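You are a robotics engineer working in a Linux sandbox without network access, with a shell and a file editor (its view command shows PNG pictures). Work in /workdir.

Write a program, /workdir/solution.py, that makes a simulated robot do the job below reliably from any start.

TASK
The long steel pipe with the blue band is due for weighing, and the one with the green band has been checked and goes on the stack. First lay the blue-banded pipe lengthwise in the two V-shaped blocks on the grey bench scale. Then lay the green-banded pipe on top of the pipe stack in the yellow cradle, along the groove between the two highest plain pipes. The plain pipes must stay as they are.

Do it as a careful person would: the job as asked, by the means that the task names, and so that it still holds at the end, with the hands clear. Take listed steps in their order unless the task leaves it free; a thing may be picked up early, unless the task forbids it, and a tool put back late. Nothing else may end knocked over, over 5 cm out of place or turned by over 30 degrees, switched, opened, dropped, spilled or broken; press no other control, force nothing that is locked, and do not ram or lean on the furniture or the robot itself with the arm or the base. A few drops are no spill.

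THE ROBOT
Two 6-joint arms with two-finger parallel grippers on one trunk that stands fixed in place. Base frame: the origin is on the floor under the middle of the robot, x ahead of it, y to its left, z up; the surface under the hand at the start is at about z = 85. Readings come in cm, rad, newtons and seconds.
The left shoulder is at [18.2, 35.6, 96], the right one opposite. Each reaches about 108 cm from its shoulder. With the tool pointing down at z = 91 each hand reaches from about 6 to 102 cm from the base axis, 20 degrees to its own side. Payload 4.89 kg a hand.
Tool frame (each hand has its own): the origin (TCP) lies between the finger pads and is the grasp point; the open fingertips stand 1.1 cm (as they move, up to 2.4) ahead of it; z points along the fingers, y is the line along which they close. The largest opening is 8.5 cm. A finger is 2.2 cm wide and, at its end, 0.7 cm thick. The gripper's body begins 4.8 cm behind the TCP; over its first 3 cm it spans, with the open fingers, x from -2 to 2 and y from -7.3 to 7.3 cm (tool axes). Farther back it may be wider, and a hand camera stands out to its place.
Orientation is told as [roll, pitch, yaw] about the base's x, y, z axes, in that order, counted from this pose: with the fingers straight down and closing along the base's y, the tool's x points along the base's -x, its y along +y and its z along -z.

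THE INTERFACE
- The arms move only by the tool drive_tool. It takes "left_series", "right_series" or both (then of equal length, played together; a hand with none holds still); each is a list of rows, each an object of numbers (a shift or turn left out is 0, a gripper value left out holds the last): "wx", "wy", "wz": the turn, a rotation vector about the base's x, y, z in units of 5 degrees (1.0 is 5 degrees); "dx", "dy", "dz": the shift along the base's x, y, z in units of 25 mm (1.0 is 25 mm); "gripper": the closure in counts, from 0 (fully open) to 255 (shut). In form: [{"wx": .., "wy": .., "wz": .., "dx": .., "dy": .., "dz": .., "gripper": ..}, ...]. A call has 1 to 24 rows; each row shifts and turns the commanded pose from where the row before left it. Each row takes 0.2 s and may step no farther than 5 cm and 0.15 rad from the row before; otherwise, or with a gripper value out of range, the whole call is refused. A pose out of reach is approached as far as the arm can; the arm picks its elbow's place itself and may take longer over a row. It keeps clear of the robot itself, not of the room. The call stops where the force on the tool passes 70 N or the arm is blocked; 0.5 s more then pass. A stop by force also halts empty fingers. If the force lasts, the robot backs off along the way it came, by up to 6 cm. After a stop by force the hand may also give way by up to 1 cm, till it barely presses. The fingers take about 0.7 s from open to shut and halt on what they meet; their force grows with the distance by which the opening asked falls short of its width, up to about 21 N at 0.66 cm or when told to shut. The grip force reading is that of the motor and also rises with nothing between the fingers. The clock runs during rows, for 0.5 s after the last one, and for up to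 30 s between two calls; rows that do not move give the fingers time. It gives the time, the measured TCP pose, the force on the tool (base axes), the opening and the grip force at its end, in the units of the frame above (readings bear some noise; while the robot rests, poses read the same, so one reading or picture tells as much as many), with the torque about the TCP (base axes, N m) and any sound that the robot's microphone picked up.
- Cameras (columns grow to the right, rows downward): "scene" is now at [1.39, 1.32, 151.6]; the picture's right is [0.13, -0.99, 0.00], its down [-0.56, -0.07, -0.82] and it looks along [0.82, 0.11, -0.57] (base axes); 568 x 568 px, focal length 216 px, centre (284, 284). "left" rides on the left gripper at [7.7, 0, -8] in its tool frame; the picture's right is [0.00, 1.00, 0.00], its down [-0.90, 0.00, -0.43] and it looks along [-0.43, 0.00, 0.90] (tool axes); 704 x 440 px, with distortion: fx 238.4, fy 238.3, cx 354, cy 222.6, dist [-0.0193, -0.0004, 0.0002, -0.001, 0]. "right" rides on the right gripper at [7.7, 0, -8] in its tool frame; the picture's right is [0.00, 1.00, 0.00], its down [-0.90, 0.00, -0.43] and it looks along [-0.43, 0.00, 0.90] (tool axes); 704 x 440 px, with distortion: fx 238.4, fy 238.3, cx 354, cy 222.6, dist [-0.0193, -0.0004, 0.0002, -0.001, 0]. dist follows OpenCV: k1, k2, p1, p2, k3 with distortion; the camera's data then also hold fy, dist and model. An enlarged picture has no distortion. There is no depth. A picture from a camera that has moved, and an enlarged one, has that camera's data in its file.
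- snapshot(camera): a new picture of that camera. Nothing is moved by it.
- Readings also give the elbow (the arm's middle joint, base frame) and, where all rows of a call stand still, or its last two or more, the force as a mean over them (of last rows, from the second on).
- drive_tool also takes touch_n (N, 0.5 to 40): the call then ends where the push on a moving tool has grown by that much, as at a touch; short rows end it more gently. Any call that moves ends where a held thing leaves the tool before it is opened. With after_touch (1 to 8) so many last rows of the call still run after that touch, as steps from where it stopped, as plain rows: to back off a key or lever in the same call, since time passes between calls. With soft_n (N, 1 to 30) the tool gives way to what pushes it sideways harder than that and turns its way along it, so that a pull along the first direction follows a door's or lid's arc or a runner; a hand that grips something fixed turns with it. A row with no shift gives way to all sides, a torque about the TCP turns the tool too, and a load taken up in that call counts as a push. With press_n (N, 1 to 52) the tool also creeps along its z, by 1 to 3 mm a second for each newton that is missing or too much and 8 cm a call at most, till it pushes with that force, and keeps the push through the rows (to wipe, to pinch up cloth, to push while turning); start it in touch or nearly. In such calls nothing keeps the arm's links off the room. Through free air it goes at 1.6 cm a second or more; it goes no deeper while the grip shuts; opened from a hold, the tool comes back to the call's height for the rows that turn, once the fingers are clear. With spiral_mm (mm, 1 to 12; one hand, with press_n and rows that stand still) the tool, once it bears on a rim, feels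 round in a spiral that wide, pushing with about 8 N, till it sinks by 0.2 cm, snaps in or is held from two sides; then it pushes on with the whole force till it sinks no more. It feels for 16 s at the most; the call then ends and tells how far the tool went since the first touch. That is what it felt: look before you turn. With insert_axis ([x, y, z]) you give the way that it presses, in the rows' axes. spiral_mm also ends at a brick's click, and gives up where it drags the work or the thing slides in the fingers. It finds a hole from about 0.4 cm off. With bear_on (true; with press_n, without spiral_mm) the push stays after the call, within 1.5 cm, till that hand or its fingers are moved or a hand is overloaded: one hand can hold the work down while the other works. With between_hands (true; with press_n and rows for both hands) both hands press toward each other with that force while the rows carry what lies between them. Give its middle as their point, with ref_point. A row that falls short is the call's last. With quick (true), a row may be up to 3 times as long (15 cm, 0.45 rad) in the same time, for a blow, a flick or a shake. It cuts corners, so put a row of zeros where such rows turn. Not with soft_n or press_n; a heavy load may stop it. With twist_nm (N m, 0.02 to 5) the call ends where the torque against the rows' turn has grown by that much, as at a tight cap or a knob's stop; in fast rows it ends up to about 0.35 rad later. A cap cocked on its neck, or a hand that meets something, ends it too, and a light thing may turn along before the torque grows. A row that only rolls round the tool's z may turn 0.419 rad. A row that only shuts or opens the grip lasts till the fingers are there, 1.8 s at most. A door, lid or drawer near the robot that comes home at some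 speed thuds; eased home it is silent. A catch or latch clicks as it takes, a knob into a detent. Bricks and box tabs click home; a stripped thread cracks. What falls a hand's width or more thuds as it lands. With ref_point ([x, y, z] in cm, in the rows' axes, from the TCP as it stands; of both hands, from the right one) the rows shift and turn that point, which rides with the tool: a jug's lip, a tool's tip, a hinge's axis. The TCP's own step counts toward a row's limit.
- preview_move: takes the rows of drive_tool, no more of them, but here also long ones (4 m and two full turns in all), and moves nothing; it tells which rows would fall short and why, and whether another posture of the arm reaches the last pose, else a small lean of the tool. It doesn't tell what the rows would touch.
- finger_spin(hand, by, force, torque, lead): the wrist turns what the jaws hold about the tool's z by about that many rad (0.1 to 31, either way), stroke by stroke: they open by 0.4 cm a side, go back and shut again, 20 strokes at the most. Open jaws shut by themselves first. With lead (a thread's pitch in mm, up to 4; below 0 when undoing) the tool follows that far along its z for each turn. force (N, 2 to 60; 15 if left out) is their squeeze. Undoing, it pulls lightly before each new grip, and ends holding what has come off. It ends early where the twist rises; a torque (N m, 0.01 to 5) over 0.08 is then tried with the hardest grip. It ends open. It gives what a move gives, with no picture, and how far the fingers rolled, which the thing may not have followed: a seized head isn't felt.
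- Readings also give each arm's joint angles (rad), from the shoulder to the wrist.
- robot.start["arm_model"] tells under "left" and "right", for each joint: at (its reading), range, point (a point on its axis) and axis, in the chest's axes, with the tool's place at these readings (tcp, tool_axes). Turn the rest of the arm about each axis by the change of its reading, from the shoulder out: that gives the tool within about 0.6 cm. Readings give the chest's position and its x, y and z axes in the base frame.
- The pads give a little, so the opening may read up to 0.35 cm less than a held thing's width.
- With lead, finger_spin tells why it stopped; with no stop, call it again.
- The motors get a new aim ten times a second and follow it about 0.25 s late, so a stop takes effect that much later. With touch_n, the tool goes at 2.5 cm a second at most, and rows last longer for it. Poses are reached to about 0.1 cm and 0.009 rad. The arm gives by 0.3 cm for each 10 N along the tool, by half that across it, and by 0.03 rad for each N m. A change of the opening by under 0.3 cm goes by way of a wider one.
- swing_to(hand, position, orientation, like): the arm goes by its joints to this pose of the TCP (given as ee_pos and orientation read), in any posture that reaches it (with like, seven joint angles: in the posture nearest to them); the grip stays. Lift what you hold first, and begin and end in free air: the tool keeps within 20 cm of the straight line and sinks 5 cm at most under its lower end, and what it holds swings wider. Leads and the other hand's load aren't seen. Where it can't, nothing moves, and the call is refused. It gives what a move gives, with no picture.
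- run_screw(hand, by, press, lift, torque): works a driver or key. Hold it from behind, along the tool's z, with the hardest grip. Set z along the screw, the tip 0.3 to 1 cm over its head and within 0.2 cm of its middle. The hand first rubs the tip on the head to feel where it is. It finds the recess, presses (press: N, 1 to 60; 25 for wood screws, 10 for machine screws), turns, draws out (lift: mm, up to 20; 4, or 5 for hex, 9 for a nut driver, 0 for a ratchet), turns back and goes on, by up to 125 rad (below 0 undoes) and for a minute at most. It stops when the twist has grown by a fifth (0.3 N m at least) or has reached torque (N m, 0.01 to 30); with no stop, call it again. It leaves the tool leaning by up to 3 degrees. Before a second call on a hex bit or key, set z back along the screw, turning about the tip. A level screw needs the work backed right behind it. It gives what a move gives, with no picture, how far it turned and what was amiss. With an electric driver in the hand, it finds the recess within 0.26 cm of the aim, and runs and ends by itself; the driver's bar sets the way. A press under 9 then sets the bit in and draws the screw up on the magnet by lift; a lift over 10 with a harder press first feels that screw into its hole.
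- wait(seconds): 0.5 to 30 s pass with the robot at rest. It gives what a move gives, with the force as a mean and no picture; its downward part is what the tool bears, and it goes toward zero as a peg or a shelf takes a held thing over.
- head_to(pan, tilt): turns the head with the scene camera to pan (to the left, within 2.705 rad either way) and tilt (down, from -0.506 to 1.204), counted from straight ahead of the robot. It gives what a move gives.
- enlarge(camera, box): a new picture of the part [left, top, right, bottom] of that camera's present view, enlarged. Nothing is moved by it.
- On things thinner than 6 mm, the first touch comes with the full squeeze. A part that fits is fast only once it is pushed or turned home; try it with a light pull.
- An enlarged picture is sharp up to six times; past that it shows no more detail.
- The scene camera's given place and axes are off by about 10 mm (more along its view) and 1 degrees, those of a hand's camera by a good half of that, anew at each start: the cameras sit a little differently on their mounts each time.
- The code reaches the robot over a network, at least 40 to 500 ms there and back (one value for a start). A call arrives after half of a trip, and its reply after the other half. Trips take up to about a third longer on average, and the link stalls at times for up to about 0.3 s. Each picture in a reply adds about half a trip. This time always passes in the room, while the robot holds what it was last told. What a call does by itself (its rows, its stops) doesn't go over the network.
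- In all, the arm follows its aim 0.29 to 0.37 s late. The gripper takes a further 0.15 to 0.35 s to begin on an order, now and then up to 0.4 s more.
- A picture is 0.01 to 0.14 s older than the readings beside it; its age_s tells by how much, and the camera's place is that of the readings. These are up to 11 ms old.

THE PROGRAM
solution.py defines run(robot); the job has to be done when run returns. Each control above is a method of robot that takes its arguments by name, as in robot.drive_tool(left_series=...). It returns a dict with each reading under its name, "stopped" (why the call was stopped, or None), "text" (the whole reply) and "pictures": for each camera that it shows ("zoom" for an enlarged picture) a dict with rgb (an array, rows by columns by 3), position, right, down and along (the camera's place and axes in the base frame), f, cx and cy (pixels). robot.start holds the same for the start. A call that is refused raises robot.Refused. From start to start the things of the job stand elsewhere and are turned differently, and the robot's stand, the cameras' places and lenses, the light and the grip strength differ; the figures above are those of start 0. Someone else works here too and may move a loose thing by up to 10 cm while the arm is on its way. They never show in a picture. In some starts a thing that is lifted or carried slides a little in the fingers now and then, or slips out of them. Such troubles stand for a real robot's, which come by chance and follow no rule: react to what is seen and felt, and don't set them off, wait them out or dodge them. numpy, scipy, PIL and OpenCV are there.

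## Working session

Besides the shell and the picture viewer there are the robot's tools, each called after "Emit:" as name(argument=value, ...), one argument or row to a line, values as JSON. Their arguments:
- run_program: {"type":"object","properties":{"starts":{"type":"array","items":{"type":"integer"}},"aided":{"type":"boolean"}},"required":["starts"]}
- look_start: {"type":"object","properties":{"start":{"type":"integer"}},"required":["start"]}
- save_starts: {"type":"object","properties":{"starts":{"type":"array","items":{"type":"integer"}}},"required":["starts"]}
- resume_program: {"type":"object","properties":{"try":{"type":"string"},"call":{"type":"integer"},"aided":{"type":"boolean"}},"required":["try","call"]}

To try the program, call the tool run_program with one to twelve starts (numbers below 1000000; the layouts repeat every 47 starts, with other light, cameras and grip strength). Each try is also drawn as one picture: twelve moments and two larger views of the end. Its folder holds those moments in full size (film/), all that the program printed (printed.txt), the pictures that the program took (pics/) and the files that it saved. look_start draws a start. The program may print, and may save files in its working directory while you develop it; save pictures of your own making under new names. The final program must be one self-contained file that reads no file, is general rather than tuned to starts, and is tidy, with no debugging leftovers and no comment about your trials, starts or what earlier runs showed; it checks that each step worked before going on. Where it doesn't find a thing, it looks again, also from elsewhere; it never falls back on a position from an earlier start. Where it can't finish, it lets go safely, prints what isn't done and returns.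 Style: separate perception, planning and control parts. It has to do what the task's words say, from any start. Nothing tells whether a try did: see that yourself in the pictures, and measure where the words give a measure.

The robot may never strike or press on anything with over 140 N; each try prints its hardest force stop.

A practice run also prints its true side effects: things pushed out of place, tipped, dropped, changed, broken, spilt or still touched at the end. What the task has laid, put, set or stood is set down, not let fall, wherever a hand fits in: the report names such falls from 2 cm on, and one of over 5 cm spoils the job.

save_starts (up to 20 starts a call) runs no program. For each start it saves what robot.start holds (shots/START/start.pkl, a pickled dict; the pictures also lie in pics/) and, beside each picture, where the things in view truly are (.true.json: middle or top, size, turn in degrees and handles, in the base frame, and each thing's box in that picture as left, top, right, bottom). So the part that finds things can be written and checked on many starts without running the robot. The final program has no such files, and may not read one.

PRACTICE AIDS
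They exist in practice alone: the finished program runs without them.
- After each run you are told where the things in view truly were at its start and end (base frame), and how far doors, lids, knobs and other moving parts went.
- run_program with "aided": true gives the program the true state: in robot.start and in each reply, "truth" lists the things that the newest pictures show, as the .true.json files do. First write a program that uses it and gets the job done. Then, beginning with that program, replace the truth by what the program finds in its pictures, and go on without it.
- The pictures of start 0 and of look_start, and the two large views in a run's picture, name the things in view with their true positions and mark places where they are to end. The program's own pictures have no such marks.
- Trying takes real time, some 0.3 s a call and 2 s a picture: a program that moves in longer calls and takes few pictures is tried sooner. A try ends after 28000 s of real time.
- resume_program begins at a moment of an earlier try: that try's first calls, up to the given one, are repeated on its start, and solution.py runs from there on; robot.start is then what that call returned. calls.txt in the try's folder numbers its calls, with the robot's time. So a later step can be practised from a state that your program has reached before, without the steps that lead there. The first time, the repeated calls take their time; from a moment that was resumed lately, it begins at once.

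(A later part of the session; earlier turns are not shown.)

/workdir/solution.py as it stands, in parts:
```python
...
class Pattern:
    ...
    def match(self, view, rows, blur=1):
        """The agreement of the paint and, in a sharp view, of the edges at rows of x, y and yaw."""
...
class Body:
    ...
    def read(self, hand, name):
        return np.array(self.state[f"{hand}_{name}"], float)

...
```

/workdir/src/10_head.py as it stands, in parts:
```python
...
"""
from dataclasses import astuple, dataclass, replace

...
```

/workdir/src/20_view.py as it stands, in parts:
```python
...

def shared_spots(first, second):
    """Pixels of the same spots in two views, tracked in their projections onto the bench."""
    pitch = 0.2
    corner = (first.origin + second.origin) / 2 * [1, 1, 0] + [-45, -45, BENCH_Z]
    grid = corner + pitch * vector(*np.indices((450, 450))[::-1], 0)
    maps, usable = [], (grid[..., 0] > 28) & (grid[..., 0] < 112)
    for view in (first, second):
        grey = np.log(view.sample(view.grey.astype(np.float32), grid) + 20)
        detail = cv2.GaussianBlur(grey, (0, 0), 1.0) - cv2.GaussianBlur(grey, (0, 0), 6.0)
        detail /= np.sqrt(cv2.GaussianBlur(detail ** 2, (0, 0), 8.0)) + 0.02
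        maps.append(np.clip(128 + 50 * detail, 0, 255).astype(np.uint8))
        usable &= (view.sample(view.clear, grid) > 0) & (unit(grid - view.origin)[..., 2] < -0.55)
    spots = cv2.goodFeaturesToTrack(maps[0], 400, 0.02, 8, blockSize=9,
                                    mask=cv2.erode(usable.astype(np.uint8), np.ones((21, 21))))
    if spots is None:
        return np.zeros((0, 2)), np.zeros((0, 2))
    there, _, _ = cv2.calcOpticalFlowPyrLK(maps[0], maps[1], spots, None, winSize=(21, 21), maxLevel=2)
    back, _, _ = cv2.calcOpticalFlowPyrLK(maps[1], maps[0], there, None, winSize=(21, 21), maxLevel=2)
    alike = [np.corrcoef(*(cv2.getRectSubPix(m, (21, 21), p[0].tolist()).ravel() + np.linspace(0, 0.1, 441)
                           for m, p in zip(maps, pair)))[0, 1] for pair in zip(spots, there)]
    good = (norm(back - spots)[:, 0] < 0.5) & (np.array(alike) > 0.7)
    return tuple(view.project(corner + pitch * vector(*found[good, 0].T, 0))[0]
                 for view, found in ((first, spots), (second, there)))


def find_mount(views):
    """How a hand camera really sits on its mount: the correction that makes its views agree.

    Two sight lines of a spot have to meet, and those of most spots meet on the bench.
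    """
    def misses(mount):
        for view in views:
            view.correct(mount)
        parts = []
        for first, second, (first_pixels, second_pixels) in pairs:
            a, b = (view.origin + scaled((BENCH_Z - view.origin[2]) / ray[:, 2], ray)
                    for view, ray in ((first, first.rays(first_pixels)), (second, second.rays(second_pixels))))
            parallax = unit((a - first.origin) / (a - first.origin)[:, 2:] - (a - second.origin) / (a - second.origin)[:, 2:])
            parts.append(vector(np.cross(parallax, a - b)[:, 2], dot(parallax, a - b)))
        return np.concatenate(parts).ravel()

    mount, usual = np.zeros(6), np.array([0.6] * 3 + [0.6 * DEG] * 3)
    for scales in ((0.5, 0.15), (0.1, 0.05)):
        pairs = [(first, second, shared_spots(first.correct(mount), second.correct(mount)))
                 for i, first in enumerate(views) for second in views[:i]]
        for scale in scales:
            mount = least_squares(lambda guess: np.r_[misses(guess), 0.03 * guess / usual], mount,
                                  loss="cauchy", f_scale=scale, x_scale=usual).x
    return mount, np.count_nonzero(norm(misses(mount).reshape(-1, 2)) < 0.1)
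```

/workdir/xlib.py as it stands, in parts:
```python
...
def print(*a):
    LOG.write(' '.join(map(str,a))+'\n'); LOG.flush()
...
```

```bash
cd /workdir; cat src/35_route.py src/38_site.py src/40_plan.py; cat lib.py slips.py; ls runs
```

```text
def shortfall(value, wanted):
    return np.maximum(wanted - value, 0)


def polyline(corners, count):
    """Count samples on each leg of a path whose corners lie along the last axis but one."""
    steps = (np.arange(1, count + 1) / count)[:, None]
    legs = [corners[..., i, None, :] * (1 - steps) + corners[..., i + 1, None, :] * steps
            for i in range(corners.shape[-2] - 1)]
    return np.concatenate([corners[..., :1, :]] + legs, axis=-2)


def plan_route(arms, room, now, goal):
    """Corners of a free path in joint space, for both arms; those without a goal stay."""
    movers = list(goal)
    ends = {hand: (now[hand], goal.get(hand, now[hand])) for hand in HANDS}
    span = np.array([0.7, 0.9, 0.8, 0.8, 0.4, 0.8] * len(movers))

    def corners(detours):
        paths = {}
        for hand, (first, last) in ends.items():
            bulge = detours[:, 6 * movers.index(hand):][:, :6] if hand in goal else 0 * detours[:, :6]
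            low, high = arms[hand].low + [0, 0, 0.3, 0, 3.4, 0], arms[hand].high - [0, 0, 0.1, 0, 0.3, 0]
            vias = [np.clip(first + t * (last - first) + bulge, np.minimum(low, first), high) for t in (0.2, 0.8)]
            paths[hand] = np.stack(np.broadcast_arrays(first, *vias, last), axis=-2)
        return paths

    def crowding(detours):
        spheres = {hand: arms[hand].place(polyline(path, 8))[2] for hand, path in corners(detours).items()}
        checks = [(gap_between(*spheres.values()), 2.0)]
        checks += [(gaps, 3.0) for hand in movers for gaps in room.arm_gaps(spheres[hand])]
        return sum(shortfall(gaps, np.minimum(margin, gaps[:, [0, -1]].min(-1) - 0.2)[:, None]).max(-1)
                   for gaps, margin in checks)

    detour = np.zeros(len(span))
    if crowding(detour[None])[0] > 0:
        detour, _ = minimise(lambda rows: 5 * crowding(rows) + norm(rows), -span, span, size=40, rounds=20)
        if crowding(detour[None])[0] > 0.5:
            return None
    return {hand: path[0] for hand, path in corners(detour[None]).items() if hand in goal}


def plan_look(arm, room, joints, other, target, direction, distance, yaws=None):
    """Joint angles at which the hand camera sees the target from about that way and distance.

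    With yaws, the picture's upward side faces about one of them.
    """
    def poses(rows):
        sway_x, sway_y, yaw, stretch = rows.T
        sight = unit(direction + vector(sway_x, sway_y, 0))
        side = unit(np.cross(heading(yaw), sight))
        axes = np.stack([np.cross(side, sight), side, sight], axis=-1) @ turn(1, CLEAR_SIGHT)
        camera = target - scaled(distance * stretch, sight)
        return camera, sight, arm.solve(camera - axes @ CAMERA_PLACE, axes)

    def cost(rows):
        camera, sight, (angles, slack) = poses(rows)
        spheres = arm.place(angles)[2]
        offset = other - camera[:, None]
        depth = np.clip(dot(offset, sight[:, None]), 0, distance)
        in_sight = shortfall(norm(offset - depth[..., None] * sight[:, None]) - Arm.RADII, 0.45 * depth).max(-1)
        faults = shortfall(slack, 2) + shortfall(room.arm_gaps(spheres).min(0), 4) + shortfall(gap_between(spheres, other), 3)
        askew = 0 if yaws is None else np.abs(wrap(rows[:, 2, None] - np.array(yaws))).min(-1)
        return (20 * faults + 0.2 * in_sight + 12 * dot(rows[:, :2], rows[:, :2]) + 8 * (rows[:, 3] - 1) ** 2
                + askew ** 2 + 0.1 * np.abs(angles - joints).max(-1))

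    best, least = minimise(cost, [-1.2, -1.2, -np.pi, 0.8], [1.2, 1.2, np.pi, 1.9], size=50, rounds=30)
    return poses(best[None])[2][0][0] if least < 25 else None



# ======================================================================================
# Planning: the fixtures, and the places where a pipe can lie
# ======================================================================================

BASE = Frame(np.zeros(3), 0.0)
BRUSH = 0.5  # The bench and the stack may be brushed by a fingertip, so they count as this much lower.
BENCH_BOXES = [(20, 130, -150, 150, 60, BENCH_Z - BRUSH)]
TRUNK_BOXES = [(-6, 3, -3.5, 3.5, 80, 145), (-10, 7, -9, 9, 143, 165)]
SCALE_BOXES = [(-17.3, 13.6, -19.2, 6.2, 80, 90.2), (-11.6, -8.6, -4.2, 4.2, 80, 94.2), (10.7, 13.6, -4.2, 4.2, 80, 94.2)]
GAUGE_BOXES = [
    (-25, 33, -5.3, 5.3, 80, 87), (-24, -11, -1.3, 1.3, 80, 88.5), (-1, 4, -9.6, -5, 80, 89.3),  # bed, rail, key
    (-11.5, -8.4, -4.2, 4.2, 80, 92.5), (15.7, 18.8, -4.2, 4.2, 80, 92.5),  # V-blocks
    (-26.5, -22.2, -4.6, 4.6, 80, 99.5), (25.6, 33, -5.2, 5.2, 80, 101), (25.6, 36, -8, 8, 101, 112),  # anvil, stop, display
    (33.1, 41, -21, -11, 80, 112), (10, 14, 8.5, 15.5, 80, 92.8), (8, 18.5, 18.5, 48.5, 80, 91.3),  # bottle, stamp, caps
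    (-30, 12, -75, -44, 80, 87), (-14, 14, -62, -46, 80, 96), (12, 40, -75, -44, 80, 110)]  # deburring machine
CRADLE_BOXES = [(x - 2.5, x + 2.5, y - 2.3, y + 2.3, 80, 97) for x in (-14, 14) for y in (-17.4, 17.4)]
STACK_FACE = [(side * 3.85 * row, 110.9 - 6.57 * row) for row in (1, 2, 3) for side in (-1, 1)]
GROOVE_Z, GAUGE_Z, VEE_Z, NEAR_VEE, OVERHANG = 110.9, 94.4, 96.1, -10.1, 13.5


def furnish(scale, gauge, cradle):
    plain = [Pipe(cradle.world([0, y, z - BRUSH]), heading(cradle.yaw)) for y, z in STACK_FACE]
    return Room(bench=BASE.boxes(BENCH_BOXES), trunk=BASE.boxes(TRUNK_BOXES), scale=scale.boxes(SCALE_BOXES),
                gauge=gauge.boxes(GAUGE_BOXES), cradle=cradle.boxes(CRADLE_BOXES) + plain)


@dataclass
class Berth:
    """A range of pipe poses to choose from, by three numbers within bounds.

    choose() gives their courses, with the axis pointing from the right hand to the left, and their costs.
    """
    support: str
    bounds: list
    choose: callable


def bench_berth(spot):
    def choose(x, y, yaw):
        cost = 0.003 * (x - spot[0]) ** 2 + 0.002 * (y - spot[1]) ** 2 + 2 * (yaw - np.pi / 2) ** 2
        return vector(x, y, BENCH_Z + PIPE_RADIUS, yaw, 0), cost

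    return Berth("bench", [(38, 84), (spot[1] - 15, spot[1] + 15), (55 * DEG, 125 * DEG)], choose)


def groove_berth(cradle):
    """In the groove, the near end standing out so that the right hand can hold it."""
    def choose(short, *_):
        return vector(*cradle.world(vector(-short, 0, GROOVE_Z)).T, cradle.yaw, 0), 0.04 * (short - OVERHANG) ** 2

    return Berth("cradle", [(0, OVERHANG + 1), (0, 0), (0, 0)], choose)


def vee_berth(scale):
    """In both V-blocks, perhaps a little short of their middle."""
    def choose(short, *_):
        return vector(*scale.world(vector(-short, 0, VEE_Z)).T, scale.yaw + np.pi, 0), 0.2 * short

    return Berth("scale", [(0, 7), (0, 0), (0, 0)], choose)


def ramp_berth(scale):
    """The far part in the near V-block and the near end on the bench."""
    def choose(short, skew, _):
        rise = np.arcsin((VEE_Z + 0.3 - BENCH_Z - PIPE_RADIUS) / (PIPE_HALF + short))
        centre = scale.world([NEAR_VEE, 0, VEE_Z + 0.3]) - scaled(short, heading(scale.yaw + skew, rise))
        return vector(*centre.T, scale.yaw + skew + np.pi, -rise), 0.05 * short + 20 * skew ** 2

    return Berth("scale", [(6, 17), (-15 * DEG, 5 * DEG), (0, 0)], choose)


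# ======================================================================================
# Planning: grips and the ways of a pipe
# ======================================================================================

GRIP_DEPTH, JAM_ANGLE, STANDOFF = 0.9, 23 * DEG, 7.5
MARGINS = np.r_[np.full(11, 2.5), np.full(6, 1.2), np.full(8, 0.55)]
GRIP_BOUNDS = [(-19, 19), (-70 * DEG, 70 * DEG), (-3 * DEG, 7 * DEG), (-1, 1)]


def course_of(pipe):
    """A pipe pose as x, y, z, yaw, rise and roll."""
    return np.r_[pipe.centre, np.arctan2(pipe.axis[1], pipe.axis[0]), np.arcsin(pipe.axis[2]), 0]


def pipe_on(course):
    return Pipe(course[..., :3], heading(course[..., 3], course[..., 4]))


def course_axes(course):
    return turn(2, course[..., 3]) @ turn(1, -course[..., 4]) @ turn(0, course[..., 5])


@dataclass
class Grip:
    """Where a hand holds: its lean round the pipe, its pitch along it, its camera's side and its way of jamming."""
    station: float
    lean: float
    pitch: float
    flip: float
    twist: float

    def pose(self, course, jam=0.0, back=0.0):
        frame = course_axes(course)
        axes = frame @ (turn(0, self.lean) @ TOOL_DOWN @ turn(2, np.pi * (self.flip > 0)) @ turn(1, self.pitch)
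                        @ turn(2, np.sign(self.twist) * jam * JAM_ANGLE))
        return course[..., :3] + scaled(self.station, frame[..., 0]) + scaled(GRIP_DEPTH - back, axes[..., 2]), axes


@dataclass
class Move:
    """Grips, the corners of the pipe's course, and by how many cm they fall short of the safety margins."""
    grips: dict
    corners: np.ndarray
    faults: float

    def doable(self):
        return self.faults < 0.7


def handling_cost(arms, room, grips, course):
    """Faults and unease of taking a pipe at a course's first pose, leading it along and leaving it at the last."""
    stages = np.concatenate([course[:, [0, 0]], course, course[:, [-1, -1]]], axis=1)
    jam, back = np.r_[0, 0, np.ones(course.shape[1]), 0, 0], np.r_[STANDOFF, np.zeros(course.shape[1] + 2), STANDOFF]
    faults, unease, spheres = 0, 0, []
    for hand, grip in grips.items():
        joints, slack = arms[hand].solve(*grip.pose(stages, jam, back))
        spheres.append(arms[hand].place(joints)[2])
        gaps = room.gaps(spheres[-1][..., 2:, :], Arm.RADII[2:])
        faults += (shortfall(slack, 1.2).max(-1) + shortfall(gaps, MARGINS).max((-1, -2))
                   + shortfall(gap_between(spheres[-1], spheres[-1], Arm.INNER, Arm.OUTER), 0.5).max(-1)
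                   + shortfall(1.2, np.abs(np.diff(joints, axis=1))).max((-1, -2)))
        leans = grip.lean + course[..., 5]
        unease += (0.15 * shortfall(slack, 5).max(-1) + 0.5 * shortfall(gaps[:, [1, -2], 11:], 2.0).max(-1).sum(-1)
                   + 0.8 * (leans ** 2).max(-1) + 30 * grip.pitch[:, 0] ** 2)
    if len(spheres) == 2:
        between = gap_between(*spheres).min(-1)
        faults, unease = faults + shortfall(between, 0.8), unease + 0.15 * shortfall(between, 3)
    return faults, unease


def search(build, cost, bounds, size, rounds):
    """The move with the least faults, and among those the least uneasy one."""
    def total(rows):
        faults, unease = cost(rows)
        return 6 * faults + unease

    found = []
    for seed in range(3):
        found.append(minimise(total, *np.transpose(bounds), size, rounds, seed))
        best = min(found, key=lambda result: result[1])[0][None]
        faults = cost(best)[0][0]
        if faults < 0.1 or faults > 3 and seed > 0:
            break
    search.last = cost(best)
    grips, corners = build(best)
    return Move({hand: Grip(*(part.item() for part in astuple(grip))) for hand, grip in grips.items()}, corners[0], faults)


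def first_sound(moves):
    """The first of some moves that has no faults, else the one with the least."""
    seen = []
    for move in moves:
        if move.faults < 0.1:
            return move
        seen.append(move)
    return min(seen, key=lambda move: move.faults)


def plan_carry(arms, room, pipe, berth):
    """Both hands lift a pipe, whose axis points to the left hand, and lay it in a berth."""
    start = course_of(pipe)
    beside_berth = room.changed(**dict.fromkeys(["bench", berth.support], []))

    def build(rows):
        left, right, (twist, roll), choice, slant, (lift, drop), detour = np.split(rows.T, [4, 8, 10, 13, 15, 17])
        grips = {"left": Grip(*left[..., None], twist[:, None]), "right": Grip(*right[..., None], -twist[:, None])}
        goal = np.c_[berth.choose(*choice)[0], roll]
        goal[:, 3] = start[3] + wrap(goal[:, 3] - start[3])
        up = start + scaled(lift, vector(*slant, 1, 0, 0, 0))
        over = goal + scaled(drop, np.r_[UP, 0, 0, 0])
        via = (up + over) / 2 + np.insert(detour, 4, 0, axis=0).T
        return grips, np.stack(np.broadcast_arrays(start, up, via, over, goal), axis=1)

    def cost(rows):
        grips, corners = build(rows)
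        course = polyline(corners, 6)[:, np.r_[0, 2, 6:19, 22, 24]]
        faults, unease = handling_cost(arms, room, grips, course[:, ::2])
        gaps = room.pipe_gaps(pipe_on(course))
        faults += shortfall(gaps[:, 2:-2], 2.1).max((-1, -2))
        for end, beside in ((0, 1), (-1, -2)):
            raised = course[:, beside, 2:3] - course[:, end, 2:3]
            faults += shortfall(gaps[:, beside], np.minimum(gaps[:, end], 1.0) - 0.1).max(-1)
            unease += 1.5 * shortfall(gaps[:, beside], np.minimum(gaps[:, end] + 0.5 * raised, 2)).max(-1)
        room_left = beside_berth.pipe_gaps(pipe_on(corners[:, -1])).min(-1)
        left, right = grips.values()
        share = (np.maximum(left.station, -right.station) / np.maximum(left.station - right.station, 1))[:, 0]
        faults += shortfall(room_left, 1.0) + 20 * shortfall(0.85, share)
        unease += (berth.choose(*rows.T[10:13])[1] + 8 * (share - 0.5) ** 2 + 0.8 * (left.lean - right.lean)[:, 0] ** 2
                   + 0.3 * shortfall(room_left, 3) + 0.2 * shortfall(gaps[:, 2:-2], 4).max((-1, -2))
                   + 0.003 * ((course[:, 2:-2, 2] - BENCH_Z) ** 2).mean(-1)
                   + 0.06 * (corners[..., 2].max(-1) - BENCH_Z) + np.abs(rows[:, 13:]) @ [0.3, 0.3, 0, 0, 0.02, 0.02, 0, 0.3, 0.3])
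        return faults, unease

    bounds = ([(0, 19.3)] + GRIP_BOUNDS[1:] + [(-19.3, 0)] + GRIP_BOUNDS[1:] + [(-1, 1), (-1.1, 1.1)] + berth.bounds
              + [(-0.7, 0.7), (-0.7, 0.7), (3, 18), (3, 18), (-25, 12), (-20, 20), (-8, 15), (-0.7, 0.7), (-0.4, 0.4)])
    return search(build, cost, bounds, 70, 260)


def plan_slide(arms, room, hand, corners, stations=(-19, 19), best_station=0):
    """One hand leads a pipe along a course on which it stays supported."""
    course = polyline(corners, 4)

    def build(rows):
        return {hand: Grip(*rows.T[..., None])}, corners[None]

    def cost(rows):
        faults, unease = handling_cost(arms, room, build(rows)[0], np.tile(course, (len(rows), 1, 1)))
        return faults, unease + 0.003 * (rows[:, 0] - best_station) ** 2

    return search(build, cost, [stations] + GRIP_BOUNDS[1:] + [(-1, 1)], 40, 30)


def plan_ramp(pipe, scale, home):
    """The course of a pipe that leans in the near V-block: level it, and push it over and into the far one."""
    def through_vee(centre_x, rise):
        axis = heading(scale.yaw, rise)
        return course_of(Pipe(scale.world([NEAR_VEE, 0, VEE_Z]) + (centre_x - NEAR_VEE) * axis, axis))

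    centre_x = NEAR_VEE + (pipe.centre - scale.world([NEAR_VEE, 0, VEE_Z])) @ pipe.axis
    return np.array([course_of(pipe), through_vee(centre_x, 0.07), through_vee(-9, 0.07), through_vee(-7, 0),
                     course_of(home)])
import glob,pickle,time
exec(''.join(open(f).read() for f in sorted(glob.glob('/workdir/src/[0-9]*.py'))))
def load(d,ALLV=True):
    data,T=pickle.load(open(d+'/data.pkl','rb'))
    V=[]
    for tag,hand,pose,pic in data:
        pic['rgb']=cv2.imdecode(pic['rgb'],1); v=View(pic,[p[:13] if h==hand else p for h,p in zip(HANDS,pose)] if isinstance(pose,list) else ()); v.tag=tag; v.hand=hand; v.pic=pic; V.append(v)
    M={}
    for h in HANDS:
        M[h],n=find_mount([v for v in V if v.hand==h and (ALLV or v.tag=='survey')]); M[h+'n']=n
        for v in V:
            if v.hand==h: v.correct(M[h])
    return V,T,M
def ortho(v,x0,x1,y0,y1,z,s=10):
    X,Y=np.meshgrid(np.arange(x1,x0,-1/s),np.arange(y1,y0,-1/s),indexing='ij')
    return np.clip(v.sample(np.exp(v.shade),vector(X,Y,z))*150,0,255).astype(np.uint8)
def save(im,name='a'): cv2.imwrite(f'/workdir/pics/{name}.png',im[...,::-1])
def gridded(v,x0,x1,y0,y1,z,s=10,ox=0,oy=0,step=5):
    im=ortho(v,x0+ox,x1+ox,y0+oy,y1+oy,z,s).copy()
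    for x in range(int(np.ceil(x0/step))*step,int(x1)+1,step):
        r=int(round((x1-x)*s)); im[r:r+1,::4]=(255,0,0); cv2.putText(im,str(x),(2,r-2),0,0.4,(255,255,0),1)
    for y in range(int(np.ceil(y0/step))*step,int(y1)+1,step):
        c=int(round((y1-y)*s)); im[::4,c:c+1]=(255,0,0); cv2.putText(im,str(y),(c+2,12),0,0.4,(255,255,0),1)
    return im
def wire(v,boxes,im=None,k=1):
    if im is None: im=cv2.resize(np.clip(np.exp(v.shade)*150,0,255).astype(np.uint8),None,fx=k,fy=k,interpolation=cv2.INTER_CUBIC)
    for o,yaw,(x0,x1,y0,y1,z0,z1) in boxes:
        P=np.array([[x,y,z] for x in(x0,x1) for y in(y0,y1) for z in(max(z0,85),z1)])@turn(2,yaw).T+o
        px,d=v.project(P); px=(px+.5)*k-.5
        for i in range(8):
            for b in(1,2,4):
                if i&b==0 and d[i]>2 and d[i|b]>2 and np.abs(px[[i,i|b]]).max()<5000: cv2.line(im,px[i].round().astype(int).tolist(),px[i|b].round().astype(int).tolist(),(255,0,255) if i&1 else (255,255,0),1)
    return im

import os
def cached(n):
    f=f'/tmp/cache{n}.pkl'
    if not os.path.exists(f):
        V,T,M=load(f'/workdir/data/{n}',False)
        pickle.dump(([v.__dict__ for v in V],T,M),open(f,'wb'))
    D,T,M=pickle.load(open(f,'rb')); V=[]
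    for d in D: v=View.__new__(View); v.__dict__=d; v.tones=v._tones(); V.append(v)
    return V,T,M
SETS=sorted(int(n) for n in os.listdir('/workdir/data'))
def pic(v): return np.clip(np.exp(v.shade)*150*(0.6+0.4*v.clear[...,None]),0,255).astype(np.uint8)
def views(run,ids,mounts=True):
    import re
    M={}
    for l in open(run+'/log.txt'):
        if l.startswith('mount'):
            a=[float(x) for x in re.findall(r'-?\d+\.?\d*',l)]; M[l.split()[1]]=np.r_[a[:3],np.array(a[3:6])*DEG]
    out=[]
    for i in ids:
        h,p,s,T,t=pickle.load(open(run+'/view%03d.pkl'%i,'rb')); p['rgb']=cv2.imdecode(p['rgb'],1)
        v=View(p,s).correct(M[h]); v.hand,v.T,v.time,v.rgb,v.pic,v.spheres=h,T,t,p['rgb'],p,s; out.append(v)
    return out
import re,sys,glob,numpy as np
for d in sorted(glob.glob(f'runs/{sys.argv[1]}_start*')):
    out=[];st=None
    for l in open(d+'/log.txt'):
        if l.startswith('MOVE'):
            st=[float(x) for x in re.findall(r' s(-?\d+)',l)]
            if len(st)==2: out.append([])
        m=re.match(r'  (\d+) (\S+) L (\S+) (\S+) (\S+) F.*? T(\S+) o\S+ R (\S+) (\S+) (\S+) F.*? T(\S+) .*\| \[(\S+), (\S+), (\S+)\]',l)
        if m and len(st)==2 and (m[2].startswith('_lead') or m[2]=='_twist/take'):
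            a=np.array(m.groups()[2:],float); w=-st[1]/(st[0]-st[1]); p=w*a[:3]+(1-w)*a[4:7]
            out[-1].append('%d'%round(10*(a[10]-p[2]))+('!' if 'stopped' in l else ''))
    print(d[-7:],' | '.join(' '.join(o) for o in out))
002_start1
005_start0
006_start0
007_start0
007_start2
007_start3
007_start5
007_start6
007_start7
008_start0
009_start3
010_start3
011_start32
012_start0
013_start0
013_start3
014_start32
014_start47
015_start0
015_start46
016_start10
016_start14
016_start16
016_start19
016_start31
016_start4
016_start40
016_start8
017_start0
018_start0
019_start1
019_start10
019_start16
019_start19
019_start23
019_start24
019_start27
019_start32
019_start4
019_start43
019_start6
019_start9
020_start10
020_start13
020_start14
020_start27
020_start28
020_start30
020_start31
020_start33
020_start43
020_start45
020_start46
020_start9
```

```bash
cd /workdir; cp -r src src_020
sed -i 's/from dataclasses import astuple, dataclass, replace/from dataclasses import astuple, dataclass/' src/10_head.py
python - <<'E'
import re
p='/workdir/src/20_view.py'; s=open(p).read()
a=s.index('def shared_spots'); b=s.index('def find_mount')
s=s[:a]+re.sub(r'\bgrid\b','plane',s[a:b])+s[b:]
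open(p,'w').write(s)
E
cat > final.py <<'E'
import glob,re,ast
parts=[]
for f in sorted(glob.glob('/workdir/src/[0-9]*.py')):
    lines=[l for l in open(f).read().split('\n') if not re.match(r'\s*(trace\(|keep\(|log\(|report\(|log_move\(|find_pipe\.last|self\.last|search\.last)',l)]
    parts.append('\n'.join(lines).strip('\n'))
s='\n\n\n'.join(parts)+'\n'
tree=ast.parse(s)
open('/workdir/solution.py','w').write(s)
import builtins
names={n.id for n in ast.walk(tree) if isinstance(n,ast.Name) and isinstance(n.ctx,ast.Load)}|{n.attr for n in ast.walk(tree) if isinstance(n,ast.Attribute)}
defs={n.name for n in ast.walk(tree) if isinstance(n,(ast.FunctionDef,ast.ClassDef))}|{n.id for n in ast.walk(tree) if isinstance(n,ast.Name) and isinstance(n.ctx,ast.Store)}
args={n.arg for n in ast.walk(tree) if isinstance(n,ast.arg)}
imps={a.asname or a.name for n in ast.walk(tree) if isinstance(n,(ast.Import,ast.ImportFrom)) for a in n.names}
exc={n.name for n in ast.walk(tree) if isinstance(n,ast.ExceptHandler)}
loads={n.id for n in ast.walk(tree) if isinstance(n,ast.Name) and isinstance(n.ctx,ast.Load)}
print('lines',s.count('\n'),'longest',max(map(len,s.split('\n'))))
print('unused',sorted((defs|imps)-names-{'_','run','__init__'}))
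print('undefined',sorted(loads-defs-args-imps-exc-set(dir(builtins))))
E
python final.py; cp solution.py clean_020.py
```

```text
lines 1427 longest 132
unused ['BAND_HALF']
undefined []
```

Emit:
run_program(
  starts=[96,97,99,101,102,105,106,109,111,112,114,115],
)

```text
start 96: the program ran to its end; ended at 526 s after 223 calls; force stops 0; side effects: none; picture: runs/021_start96/film.png
truly, at the start (base frame, cm): blue-marked steel pipe middle [75.8, 45.0, 110.9], turned -90.0 degrees; scale cradle top [80.4, -45.5, 92.3], turned -90.0 degrees; green-marked steel pipe middle [78.8, -25.0, 94.4], turned 90.0 degrees; pipe stack top top [76.0, 45.0, 107.1], turned -90.0 degrees; gauge anvil middle [52.0, -25.0, 93.0], slid to -0.0 (shut 0.0, open 6.2)
truly, at the end (base frame, cm): blue-marked steel pipe middle [80.7, -45.5, 96.2], turned 90.0 degrees; scale cradle top [80.4, -45.5, 92.3], turned -90.0 degrees; green-marked steel pipe middle [76.0, 45.0, 110.9], turned -90.0 degrees
truly, parts that move: gauge anvil slides from 0 (shut) to 62 (open) mm: -0 at the start, -0 to -0 on the way, -0 at the end; tare key slides from 0 (shut) to 4 (open) mm: -0 at the start, -0 to -0 on the way, -0 at the end; gauge power key slides from 0 (shut) to 4 (open) mm: -0 at the start, -0 to -0 on the way, -0 at the end; scale power key slides from 0 (shut) to 4 (open) mm: -0 at the start, -0 to -0 on the way, -0 at the end; left bench drawer slides from 0 (shut) to 340 (open) mm: 0 at the start, 0 to 0 on the way, 0 at the end; deburrer hood turns from 0 (shut) to 100 (open) degrees: -0 at the start, -0 to -0 on the way, -0 at the end; degreaser spray trigger turns from 0 (shut) to 20 (open) degrees: -0 at the start, -0 to -0 on the way, -0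 at the end; wire wheel turns from 0 (shut) to 360 (open) degrees: 0 at the start, 0 to 0 on the way, 0 at the end
Done: the blue pipe lies in the scale's V-blocks and the green one on the stack.

start 97: the program ran to its end; ended at 498 s after 207 calls; force stops 0; side effects: none; picture: runs/021_start97/film.png
truly, at the start (base frame, cm): blue-marked steel pipe middle [75.8, 45.0, 110.9], turned -90.0 degrees; scale cradle top [61.7, -45.5, 92.3], turned -90.0 degrees; green-marked steel pipe middle [79.8, -25.0, 94.4], turned -90.0 degrees; pipe stack top top [76.0, 45.0, 107.1], turned -90.0 degrees; gauge anvil middle [52.0, -25.0, 93.0], slid to -0.0 (shut 0.0, open 6.2)
truly, at the end (base frame, cm): blue-marked steel pipe middle [61.7, -45.5, 96.2], turned 90.0 degrees; scale cradle top [61.7, -45.5, 92.3], turned -90.0 degrees; green-marked steel pipe middle [76.1, 45.0, 111.0], turned 90.0 degrees; scale power key middle [47.2, -62.0, 89.6], slid to -0.0 (shut 0.0, open 0.4); tare key middle [47.2, -58.0, 89.6], slid to -0.0 (shut 0.0, open 0.4)
truly, parts that move: gauge anvil slides from 0 (shut) to 62 (open) mm: -0 at the start, -0 to -0 on the way, -0 at the end; tare key slides from 0 (shut) to 4 (open) mm: -0 at the start, -0 to -0 on the way, -0 at the end; scale power key slides from 0 (shut) to 4 (open) mm: -0 at the start, -0 to -0 on the way, -0 at the end; gauge power key slides from 0 (shut) to 4 (open) mm: -0 at the start, -0 to -0 on the way, -0 at the end; degreaser spray trigger turns from 0 (shut) to 20 (open) degrees: -0 at the start, -0 to -0 on the way, -0 at the end; left bench drawer slides from 0 (shut) to 340 (open) mm: 0 at the start, 0 to 0 on the way, 0 at the end; deburrer hood turns from 0 (shut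) to 100 (open) degrees: -0 at the start, -0 to -0 on the way, -0 at the end; deburrer switch turns from -9 (shut) to 9 (open) degrees: -9 at the start, -9 to -9 on the way, -9 at the end
Done: the blue pipe lies in the scale's V-blocks and the green one on the stack.

start 99: the program ran to its end; ended at 606 s after 252 calls; force stops 0; side effects: none; picture: runs/021_start99/film.png
truly, at the start (base frame, cm): blue-marked steel pipe middle [80.8, 45.0, 110.9], turned -90.0 degrees; scale cradle top [89.4, -45.5, 92.3], turned -90.0 degrees; green-marked steel pipe middle [80.6, -25.0, 94.4], turned -90.0 degrees; pipe stack top top [81.0, 45.0, 107.1], turned -90.0 degrees; gauge anvil middle [57.0, -25.0, 93.0], slid to -0.0 (shut 0.0, open 6.2)
truly, at the end (base frame, cm): blue-marked steel pipe middle [90.0, -45.5, 96.2], turned 90.0 degrees; green-marked steel pipe middle [81.2, 45.0, 110.9], turned 90.0 degrees
truly, parts that move: gauge anvil slides from 0 (shut) to 62 (open) mm: -0 at the start, -0 to -0 on the way, -0 at the end; tare key slides from 0 (shut) to 4 (open) mm: -0 at the start, -0 to -0 on the way, -0 at the end; scale power key slides from 0 (shut) to 4 (open) mm: -0 at the start, -0 to -0 on the way, -0 at the end; gauge power key slides from 0 (shut) to 4 (open) mm: -0 at the start, -0 to -0 on the way, -0 at the end; left bench drawer slides from 0 (shut) to 340 (open) mm: 0 at the start, 0 to 0 on the way, 0 at the end; deburrer hood turns from 0 (shut) to 100 (open) degrees: -0 at the start, -0 to -0 on the way, -0 at the end; degreaser spray trigger turns from 0 (shut) to 20 (open) degrees: -0 at the start, -0 to -0 on the way, -0 at the end; wire wheel turns from 0 (shut) to 360 (open) degrees: 0 at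 the start, 0 to 0 on the way, 0 at the end
Done: the blue pipe lies in the scale's V-blocks and the green one on the stack.

start 101: the program ran to its end; ended at 491 s after 218 calls; force stops 0; side effects: none; picture: runs/021_start101/film.png
truly, at the start (base frame, cm): blue-marked steel pipe middle [80.8, 45.0, 110.9], turned -90.0 degrees; scale cradle top [64.5, -45.5, 92.3], turned -90.0 degrees; green-marked steel pipe middle [83.7, -25.0, 94.4], turned -90.0 degrees; pipe stack top top [81.0, 45.0, 107.1], turned -90.0 degrees
truly, at the end (base frame, cm): blue-marked steel pipe middle [64.4, -45.5, 96.2], turned 90.0 degrees; scale cradle top [64.5, -45.5, 92.3], turned -90.0 degrees; green-marked steel pipe middle [81.2, 45.0, 110.9], turned 90.0 degrees; scale power key middle [49.9, -62.0, 89.6], slid to -0.0 (shut 0.0, open 0.4); tare key middle [50.0, -58.0, 89.6], slid to -0.0 (shut 0.0, open 0.4)
truly, parts that move: gauge anvil slides from 0 (shut) to 62 (open) mm: -0 at the start, -0 to -0 on the way, -0 at the end; tare key slides from 0 (shut) to 4 (open) mm: -0 at the start, -0 to -0 on the way, -0 at the end; scale power key slides from 0 (shut) to 4 (open) mm: -0 at the start, -0 to -0 on the way, -0 at the end; gauge power key slides from 0 (shut) to 4 (open) mm: -0 at the start, -0 to -0 on the way, -0 at the end; left bench drawer slides from 0 (shut) to 340 (open) mm: 0 at the start, 0 to 0 on the way, 0 at the end; deburrer switch turns from -9 (shut) to 9 (open) degrees: -9 at the start, -9 to -9 on the way, -9 at the end; deburrer hood turns from 0 (shut) to 100 (open) degrees: -0 at the start, -0 to -0 on the way, -0 at the end; degreaser spray trigger turns from 0 (shut) to 20 (open) degrees: -0 at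 the start, -0 to -0 on the way, -0 at the end
Looking again: the pipe slipped out of a hand.
Done: the blue pipe lies in the scale's V-blocks and the green one on the stack.

start 102: the program ran to its end; ended at 600 s after 221 calls; force stops 0; side effects: none; picture: runs/021_start102/film.png
truly, at the start (base frame, cm): blue-marked steel pipe middle [75.8, 45.0, 110.9], turned -90.0 degrees; scale cradle top [83.1, -45.5, 92.3], turned -90.0 degrees; green-marked steel pipe middle [75.6, -25.0, 94.4], turned 90.0 degrees; pipe stack top top [76.0, 45.0, 107.1], turned -90.0 degrees; gauge anvil middle [52.0, -25.0, 93.0], slid to -0.0 (shut 0.0, open 6.2)
truly, at the end (base frame, cm): blue-marked steel pipe middle [83.5, -45.5, 96.2], turned 90.0 degrees; scale cradle top [83.1, -45.5, 92.3], turned -90.0 degrees; green-marked steel pipe middle [75.9, 45.0, 111.0], turned -90.0 degrees
truly, parts that move: gauge anvil slides from 0 (shut) to 62 (open) mm: -0 at the start, -0 to -0 on the way, -0 at the end; tare key slides from 0 (shut) to 4 (open) mm: -0 at the start, -0 to -0 on the way, -0 at the end; gauge power key slides from 0 (shut) to 4 (open) mm: -0 at the start, -0 to -0 on the way, -0 at the end; scale power key slides from 0 (shut) to 4 (open) mm: -0 at the start, -0 to -0 on the way, -0 at the end; left bench drawer slides from 0 (shut) to 340 (open) mm: 0 at the start, 0 to 0 on the way, 0 at the end; deburrer hood turns from 0 (shut) to 100 (open) degrees: -0 at the start, -0 to -0 on the way, -0 at the end; degreaser spray trigger turns from 0 (shut) to 20 (open) degrees: -0 at the start, -0 to -0 on the way, -0 at the end; wire wheel turns from 0 (shut) to 360 (open) degrees: 0 at the start, 0 to 0 on the way,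 0 at the end
Done: the blue pipe lies in the scale's V-blocks and the green one on the stack.

start 105: the program ran to its end; ended at 489 s after 201 calls; force stops 0; side effects: none; picture: runs/021_start105/film.png
truly, at the start (base frame, cm): blue-marked steel pipe middle [75.8, 45.0, 110.9], turned -90.0 degrees; scale cradle top [63.9, -45.5, 92.3], turned -90.0 degrees; green-marked steel pipe middle [79.8, -25.0, 94.4], turned -90.0 degrees; pipe stack top top [76.0, 45.0, 107.1], turned -90.0 degrees; gauge anvil middle [52.0, -25.0, 93.0], slid to -0.0 (shut 0.0, open 6.2)
truly, at the end (base frame, cm): blue-marked steel pipe middle [63.2, -45.5, 96.2], turned 90.0 degrees; scale cradle top [63.9, -45.5, 92.3], turned -90.0 degrees; green-marked steel pipe middle [76.0, 45.0, 111.0], turned 90.0 degrees; scale power key middle [49.4, -62.0, 89.6], slid to -0.0 (shut 0.0, open 0.4); tare key middle [49.4, -58.0, 89.6], slid to -0.0 (shut 0.0, open 0.4)
truly, parts that move: gauge anvil slides from 0 (shut) to 62 (open) mm: -0 at the start, -0 to -0 on the way, -0 at the end; tare key slides from 0 (shut) to 4 (open) mm: -0 at the start, -0 to -0 on the way, -0 at the end; scale power key slides from 0 (shut) to 4 (open) mm: -0 at the start, -0 to -0 on the way, -0 at the end; gauge power key slides from 0 (shut) to 4 (open) mm: -0 at the start, -0 to -0 on the way, -0 at the end; degreaser spray trigger turns from 0 (shut) to 20 (open) degrees: -0 at the start, -0 to -0 on the way, -0 at the end; left bench drawer slides from 0 (shut) to 340 (open) mm: 0 at the start, 0 to 0 on the way, 0 at the end; deburrer hood turns from 0 (shut) to 100 (open) degrees: -0 at the start, -0 to -0 on the way, -0 at the end; deburrer switch turns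 from -9 (shut) to 9 (open) degrees: -9 at the start, -9 to -9 on the way, -9 at the end
Done: the blue pipe lies in the scale's V-blocks and the green one on the stack.

start 106: the program ran to its end; ended at 509 s after 190 calls; force stops 0; side effects: none; picture: runs/021_start106/film.png
truly, at the start (base frame, cm): blue-marked steel pipe middle [75.8, 40.0, 110.9], turned -90.0 degrees; scale cradle top [62.3, -50.5, 92.3], turned -90.0 degrees; green-marked steel pipe middle [79.8, -30.0, 94.4], turned -90.0 degrees; pipe stack top top [76.0, 40.0, 107.1], turned -90.0 degrees; gauge anvil middle [52.0, -30.0, 93.0], slid to -0.0 (shut 0.0, open 6.2)
truly, at the end (base frame, cm): blue-marked steel pipe middle [62.4, -50.5, 96.2], turned 90.0 degrees; scale cradle top [62.3, -50.5, 92.3], turned -90.0 degrees; green-marked steel pipe middle [76.1, 40.0, 110.9], turned 90.0 degrees; tare key middle [47.8, -63.0, 89.6], slid to -0.0 (shut 0.0, open 0.4); scale power key middle [47.8, -67.0, 89.6], slid to -0.0 (shut 0.0, open 0.4)
truly, parts that move: gauge anvil slides from 0 (shut) to 62 (open) mm: -0 at the start, -0 to -0 on the way, -0 at the end; tare key slides from 0 (shut) to 4 (open) mm: -0 at the start, -0 to -0 on the way, -0 at the end; gauge power key slides from 0 (shut) to 4 (open) mm: -0 at the start, -0 to -0 on the way, -0 at the end; scale power key slides from 0 (shut) to 4 (open) mm: -0 at the start, -0 to -0 on the way, -0 at the end; degreaser spray trigger turns from 0 (shut) to 20 (open) degrees: -0 at the start, -0 to -0 on the way, -0 at the end; left bench drawer slides from 0 (shut) to 340 (open) mm: 0 at the start, 0 to 0 on the way, 0 at the end; deburrer hood turns from 0 (shut) to 100 (open) degrees: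 -0 at the start, -0 to -0 on the way, -0 at the end; deburrer switch turns from -9 (shut) to 9 (open) degrees: -9 at the start, -9 to -9 on the way, -9 at the end
Done: the blue pipe lies in the scale's V-blocks and the green one on the stack.

start 109: the program ran to its end; ended at 556 s after 212 calls; force stops 0; side effects: none; picture: runs/021_start109/film.png
truly, at the start (base frame, cm): blue-marked steel pipe middle [75.8, 45.0, 110.9], turned -90.0 degrees; scale cradle top [87.4, -45.5, 92.3], turned -90.0 degrees; green-marked steel pipe middle [79.8, -25.0, 94.4], turned -90.0 degrees; pipe stack top top [76.0, 45.0, 107.1], turned -90.0 degrees; gauge anvil middle [52.0, -25.0, 93.0], slid to -0.0 (shut 0.0, open 6.2)
truly, at the end (base frame, cm): blue-marked steel pipe middle [86.8, -45.5, 96.2], turned 90.0 degrees; scale cradle top [87.4, -45.5, 92.3], turned -90.0 degrees; green-marked steel pipe middle [76.0, 45.0, 111.0], turned 90.0 degrees
truly, parts that move: gauge anvil slides from 0 (shut) to 62 (open) mm: -0 at the start, -0 to -0 on the way, -0 at the end; gauge power key slides from 0 (shut) to 4 (open) mm: -0 at the start, -0 to -0 on the way, -0 at the end; tare key slides from 0 (shut) to 4 (open) mm: -0 at the start, -0 to -0 on the way, -0 at the end; scale power key slides from 0 (shut) to 4 (open) mm: -0 at the start, -0 to -0 on the way, -0 at the end; left bench drawer slides from 0 (shut) to 340 (open) mm: 0 at the start, 0 to 0 on the way, 0 at the end; deburrer hood turns from 0 (shut) to 100 (open) degrees: -0 at the start, -0 to -0 on the way, -0 at the end; degreaser spray trigger turns from 0 (shut) to 20 (open) degrees: -0 at the start, -0 to -0 on the way, -0 at the end; wire wheel turns from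 0 (shut) to 360 (open) degrees: 0 at the start, 0 to 0 on the way, 0 at the end
Done: the blue pipe lies in the scale's V-blocks and the green one on the stack.

start 111: the program ran to its end; ended at 535 s after 215 calls; force stops 0; side effects: none; picture: runs/021_start111/film.png
truly, at the start (base frame, cm): blue-marked steel pipe middle [75.8, 40.0, 110.9], turned -90.0 degrees; scale cradle top [82.6, -50.5, 92.3], turned -90.0 degrees; green-marked steel pipe middle [79.8, -30.0, 94.4], turned -90.0 degrees; pipe stack top top [76.0, 40.0, 107.1], turned -90.0 degrees
truly, at the end (base frame, cm): blue-marked steel pipe middle [82.4, -50.5, 96.2], turned 90.0 degrees; scale cradle top [82.6, -50.5, 92.3], turned -90.0 degrees; green-marked steel pipe middle [76.0, 40.0, 110.9], turned 90.0 degrees
truly, parts that move: gauge anvil slides from 0 (shut) to 62 (open) mm: -0 at the start, -0 to -0 on the way, -0 at the end; gauge power key slides from 0 (shut) to 4 (open) mm: -0 at the start, -0 to -0 on the way, -0 at the end; tare key slides from 0 (shut) to 4 (open) mm: -0 at the start, -0 to -0 on the way, -0 at the end; scale power key slides from 0 (shut) to 4 (open) mm: -0 at the start, -0 to -0 on the way, -0 at the end; degreaser spray trigger turns from 0 (shut) to 20 (open) degrees: -0 at the start, -0 to -0 on the way, -0 at the end; left bench drawer slides from 0 (shut) to 340 (open) mm: 0 at the start, 0 to 0 on the way, 0 at the end; deburrer hood turns from 0 (shut) to 100 (open) degrees: -0 at the start, -0 to -0 on the way, -0 at the end; wire wheel turns from 0 (shut) to 360 (open) degrees: 0 at the start, 0 to 0 on the way, 0 at the end
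Done: the blue pipe lies in the scale's V-blocks and the green one on the stack.

start 112: the program ran to its end; ended at 507 s after 196 calls; force stops 0; side effects: none; picture: runs/021_start112/film.png
truly, at the start (base frame, cm): blue-marked steel pipe middle [80.8, 45.0, 110.9], turned -90.0 degrees; scale cradle top [62.0, -45.5, 92.3], turned -90.0 degrees; green-marked steel pipe middle [83.9, -25.0, 94.4], turned 90.0 degrees; pipe stack top top [81.0, 45.0, 107.1], turned -90.0 degrees; gauge anvil middle [57.0, -25.0, 93.0], slid to -0.0 (shut 0.0, open 6.2)
truly, at the end (base frame, cm): blue-marked steel pipe middle [61.9, -45.5, 96.2], turned 90.0 degrees; scale cradle top [62.0, -45.5, 92.3], turned -90.0 degrees; green-marked steel pipe middle [81.0, 45.0, 110.9], turned -90.0 degrees; scale power key middle [47.5, -62.0, 89.6], slid to -0.0 (shut 0.0, open 0.4); tare key middle [47.5, -58.0, 89.6], slid to -0.0 (shut 0.0, open 0.4)
truly, parts that move: gauge anvil slides from 0 (shut) to 62 (open) mm: -0 at the start, -0 to -0 on the way, -0 at the end; tare key slides from 0 (shut) to 4 (open) mm: -0 at the start, -0 to -0 on the way, -0 at the end; scale power key slides from 0 (shut) to 4 (open) mm: -0 at the start, -0 to -0 on the way, -0 at the end; gauge power key slides from 0 (shut) to 4 (open) mm: -0 at the start, -0 to -0 on the way, -0 at the end; left bench drawer slides from 0 (shut) to 340 (open) mm: 0 at the start, 0 to 0 on the way, 0 at the end; right bench drawer slides from 0 (shut) to 340 (open) mm: 0 at the start, 0 to 0 on the way, 0 at the end; deburrer hood turns from 0 (shut) to 100 (open) degrees: -0 at the start, -0 to -0 on the way, -0 at the end; deburrer switch turns from -9 (shut) to 9 (open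) degrees: -9 at the start, -9 to -9 on the way, -9 at the end
Done: the blue pipe lies in the scale's V-blocks and the green one on the stack.

start 114: the program ran to its end; ended at 550 s after 230 calls; force stops 0; side effects: none; picture: runs/021_start114/film.png
truly, at the start (base frame, cm): blue-marked steel pipe middle [75.8, 45.0, 110.9], turned -90.0 degrees; scale cradle top [86.8, -45.5, 92.3], turned -90.0 degrees; green-marked steel pipe middle [79.8, -25.0, 94.4], turned -90.0 degrees; pipe stack top top [76.0, 45.0, 107.1], turned -90.0 degrees; gauge anvil middle [52.0, -25.0, 93.0], slid to -0.0 (shut 0.0, open 6.2)
truly, at the end (base frame, cm): blue-marked steel pipe middle [86.3, -45.5, 96.2], turned 90.0 degrees; scale cradle top [86.8, -45.5, 92.3], turned -90.0 degrees; green-marked steel pipe middle [75.7, 45.0, 110.9], turned 90.0 degrees
truly, parts that move: gauge anvil slides from 0 (shut) to 62 (open) mm: -0 at the start, -0 to -0 on the way, -0 at the end; gauge power key slides from 0 (shut) to 4 (open) mm: -0 at the start, -0 to -0 on the way, -0 at the end; tare key slides from 0 (shut) to 4 (open) mm: -0 at the start, -0 to -0 on the way, -0 at the end; scale power key slides from 0 (shut) to 4 (open) mm: -0 at the start, -0 to -0 on the way, -0 at the end; left bench drawer slides from 0 (shut) to 340 (open) mm: 0 at the start, 0 to 0 on the way, 0 at the end; deburrer hood turns from 0 (shut) to 100 (open) degrees: -0 at the start, -0 to -0 on the way, -0 at the end; degreaser spray trigger turns from 0 (shut) to 20 (open) degrees: -0 at the start, -0 to -0 on the way, -0 at the end; wire wheel turns from 0 (shut) to 360 (open) degrees: 0 at the start, 0 to 0 on the way, 0 at the end
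Done: the blue pipe lies in the scale's V-blocks and the green one on the stack.

start 115: the program ran to its end; ended at 512 s after 193 calls; force stops 0; side effects: none; picture: runs/021_start115/film.png
truly, at the start (base frame, cm): blue-marked steel pipe middle [80.8, 40.0, 110.9], turned -90.0 degrees; scale cradle top [67.4, -50.5, 92.3], turned -90.0 degrees; green-marked steel pipe middle [84.8, -30.0, 94.4], turned -90.0 degrees
truly, at the end (base frame, cm): blue-marked steel pipe middle [66.0, -50.5, 96.2], turned 90.0 degrees; green-marked steel pipe middle [81.2, 40.0, 111.0], turned 90.0 degrees; tare key middle [52.9, -63.0, 89.6], slid to -0.0 (shut 0.0, open 0.4); scale power key middle [52.9, -67.0, 89.6], slid to -0.0 (shut 0.0, open 0.4)
truly, parts that move: gauge anvil slides from 0 (shut) to 62 (open) mm: -0 at the start, -0 to -0 on the way, -0 at the end; tare key slides from 0 (shut) to 4 (open) mm: -0 at the start, -0 to -0 on the way, -0 at the end; scale power key slides from 0 (shut) to 4 (open) mm: -0 at the start, -0 to -0 on the way, -0 at the end; gauge power key slides from 0 (shut) to 4 (open) mm: -0 at the start, -0 to -0 on the way, -0 at the end; left bench drawer slides from 0 (shut) to 340 (open) mm: 0 at the start, 0 to 0 on the way, 0 at the end; deburrer hood turns from 0 (shut) to 100 (open) degrees: -0 at the start, -0 to -0 on the way, -0 at the end; deburrer switch turns from -9 (shut) to 9 (open) degrees: -9 at the start, -9 to -9 on the way, -9 at the end; right bench drawer slides from 0 (shut) to 340 (open) mm: 0 at the start, 0 to 0 on the way, 0 at the end
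Done: the blue pipe lies in the scale's V-blocks and the green one on the stack.
```

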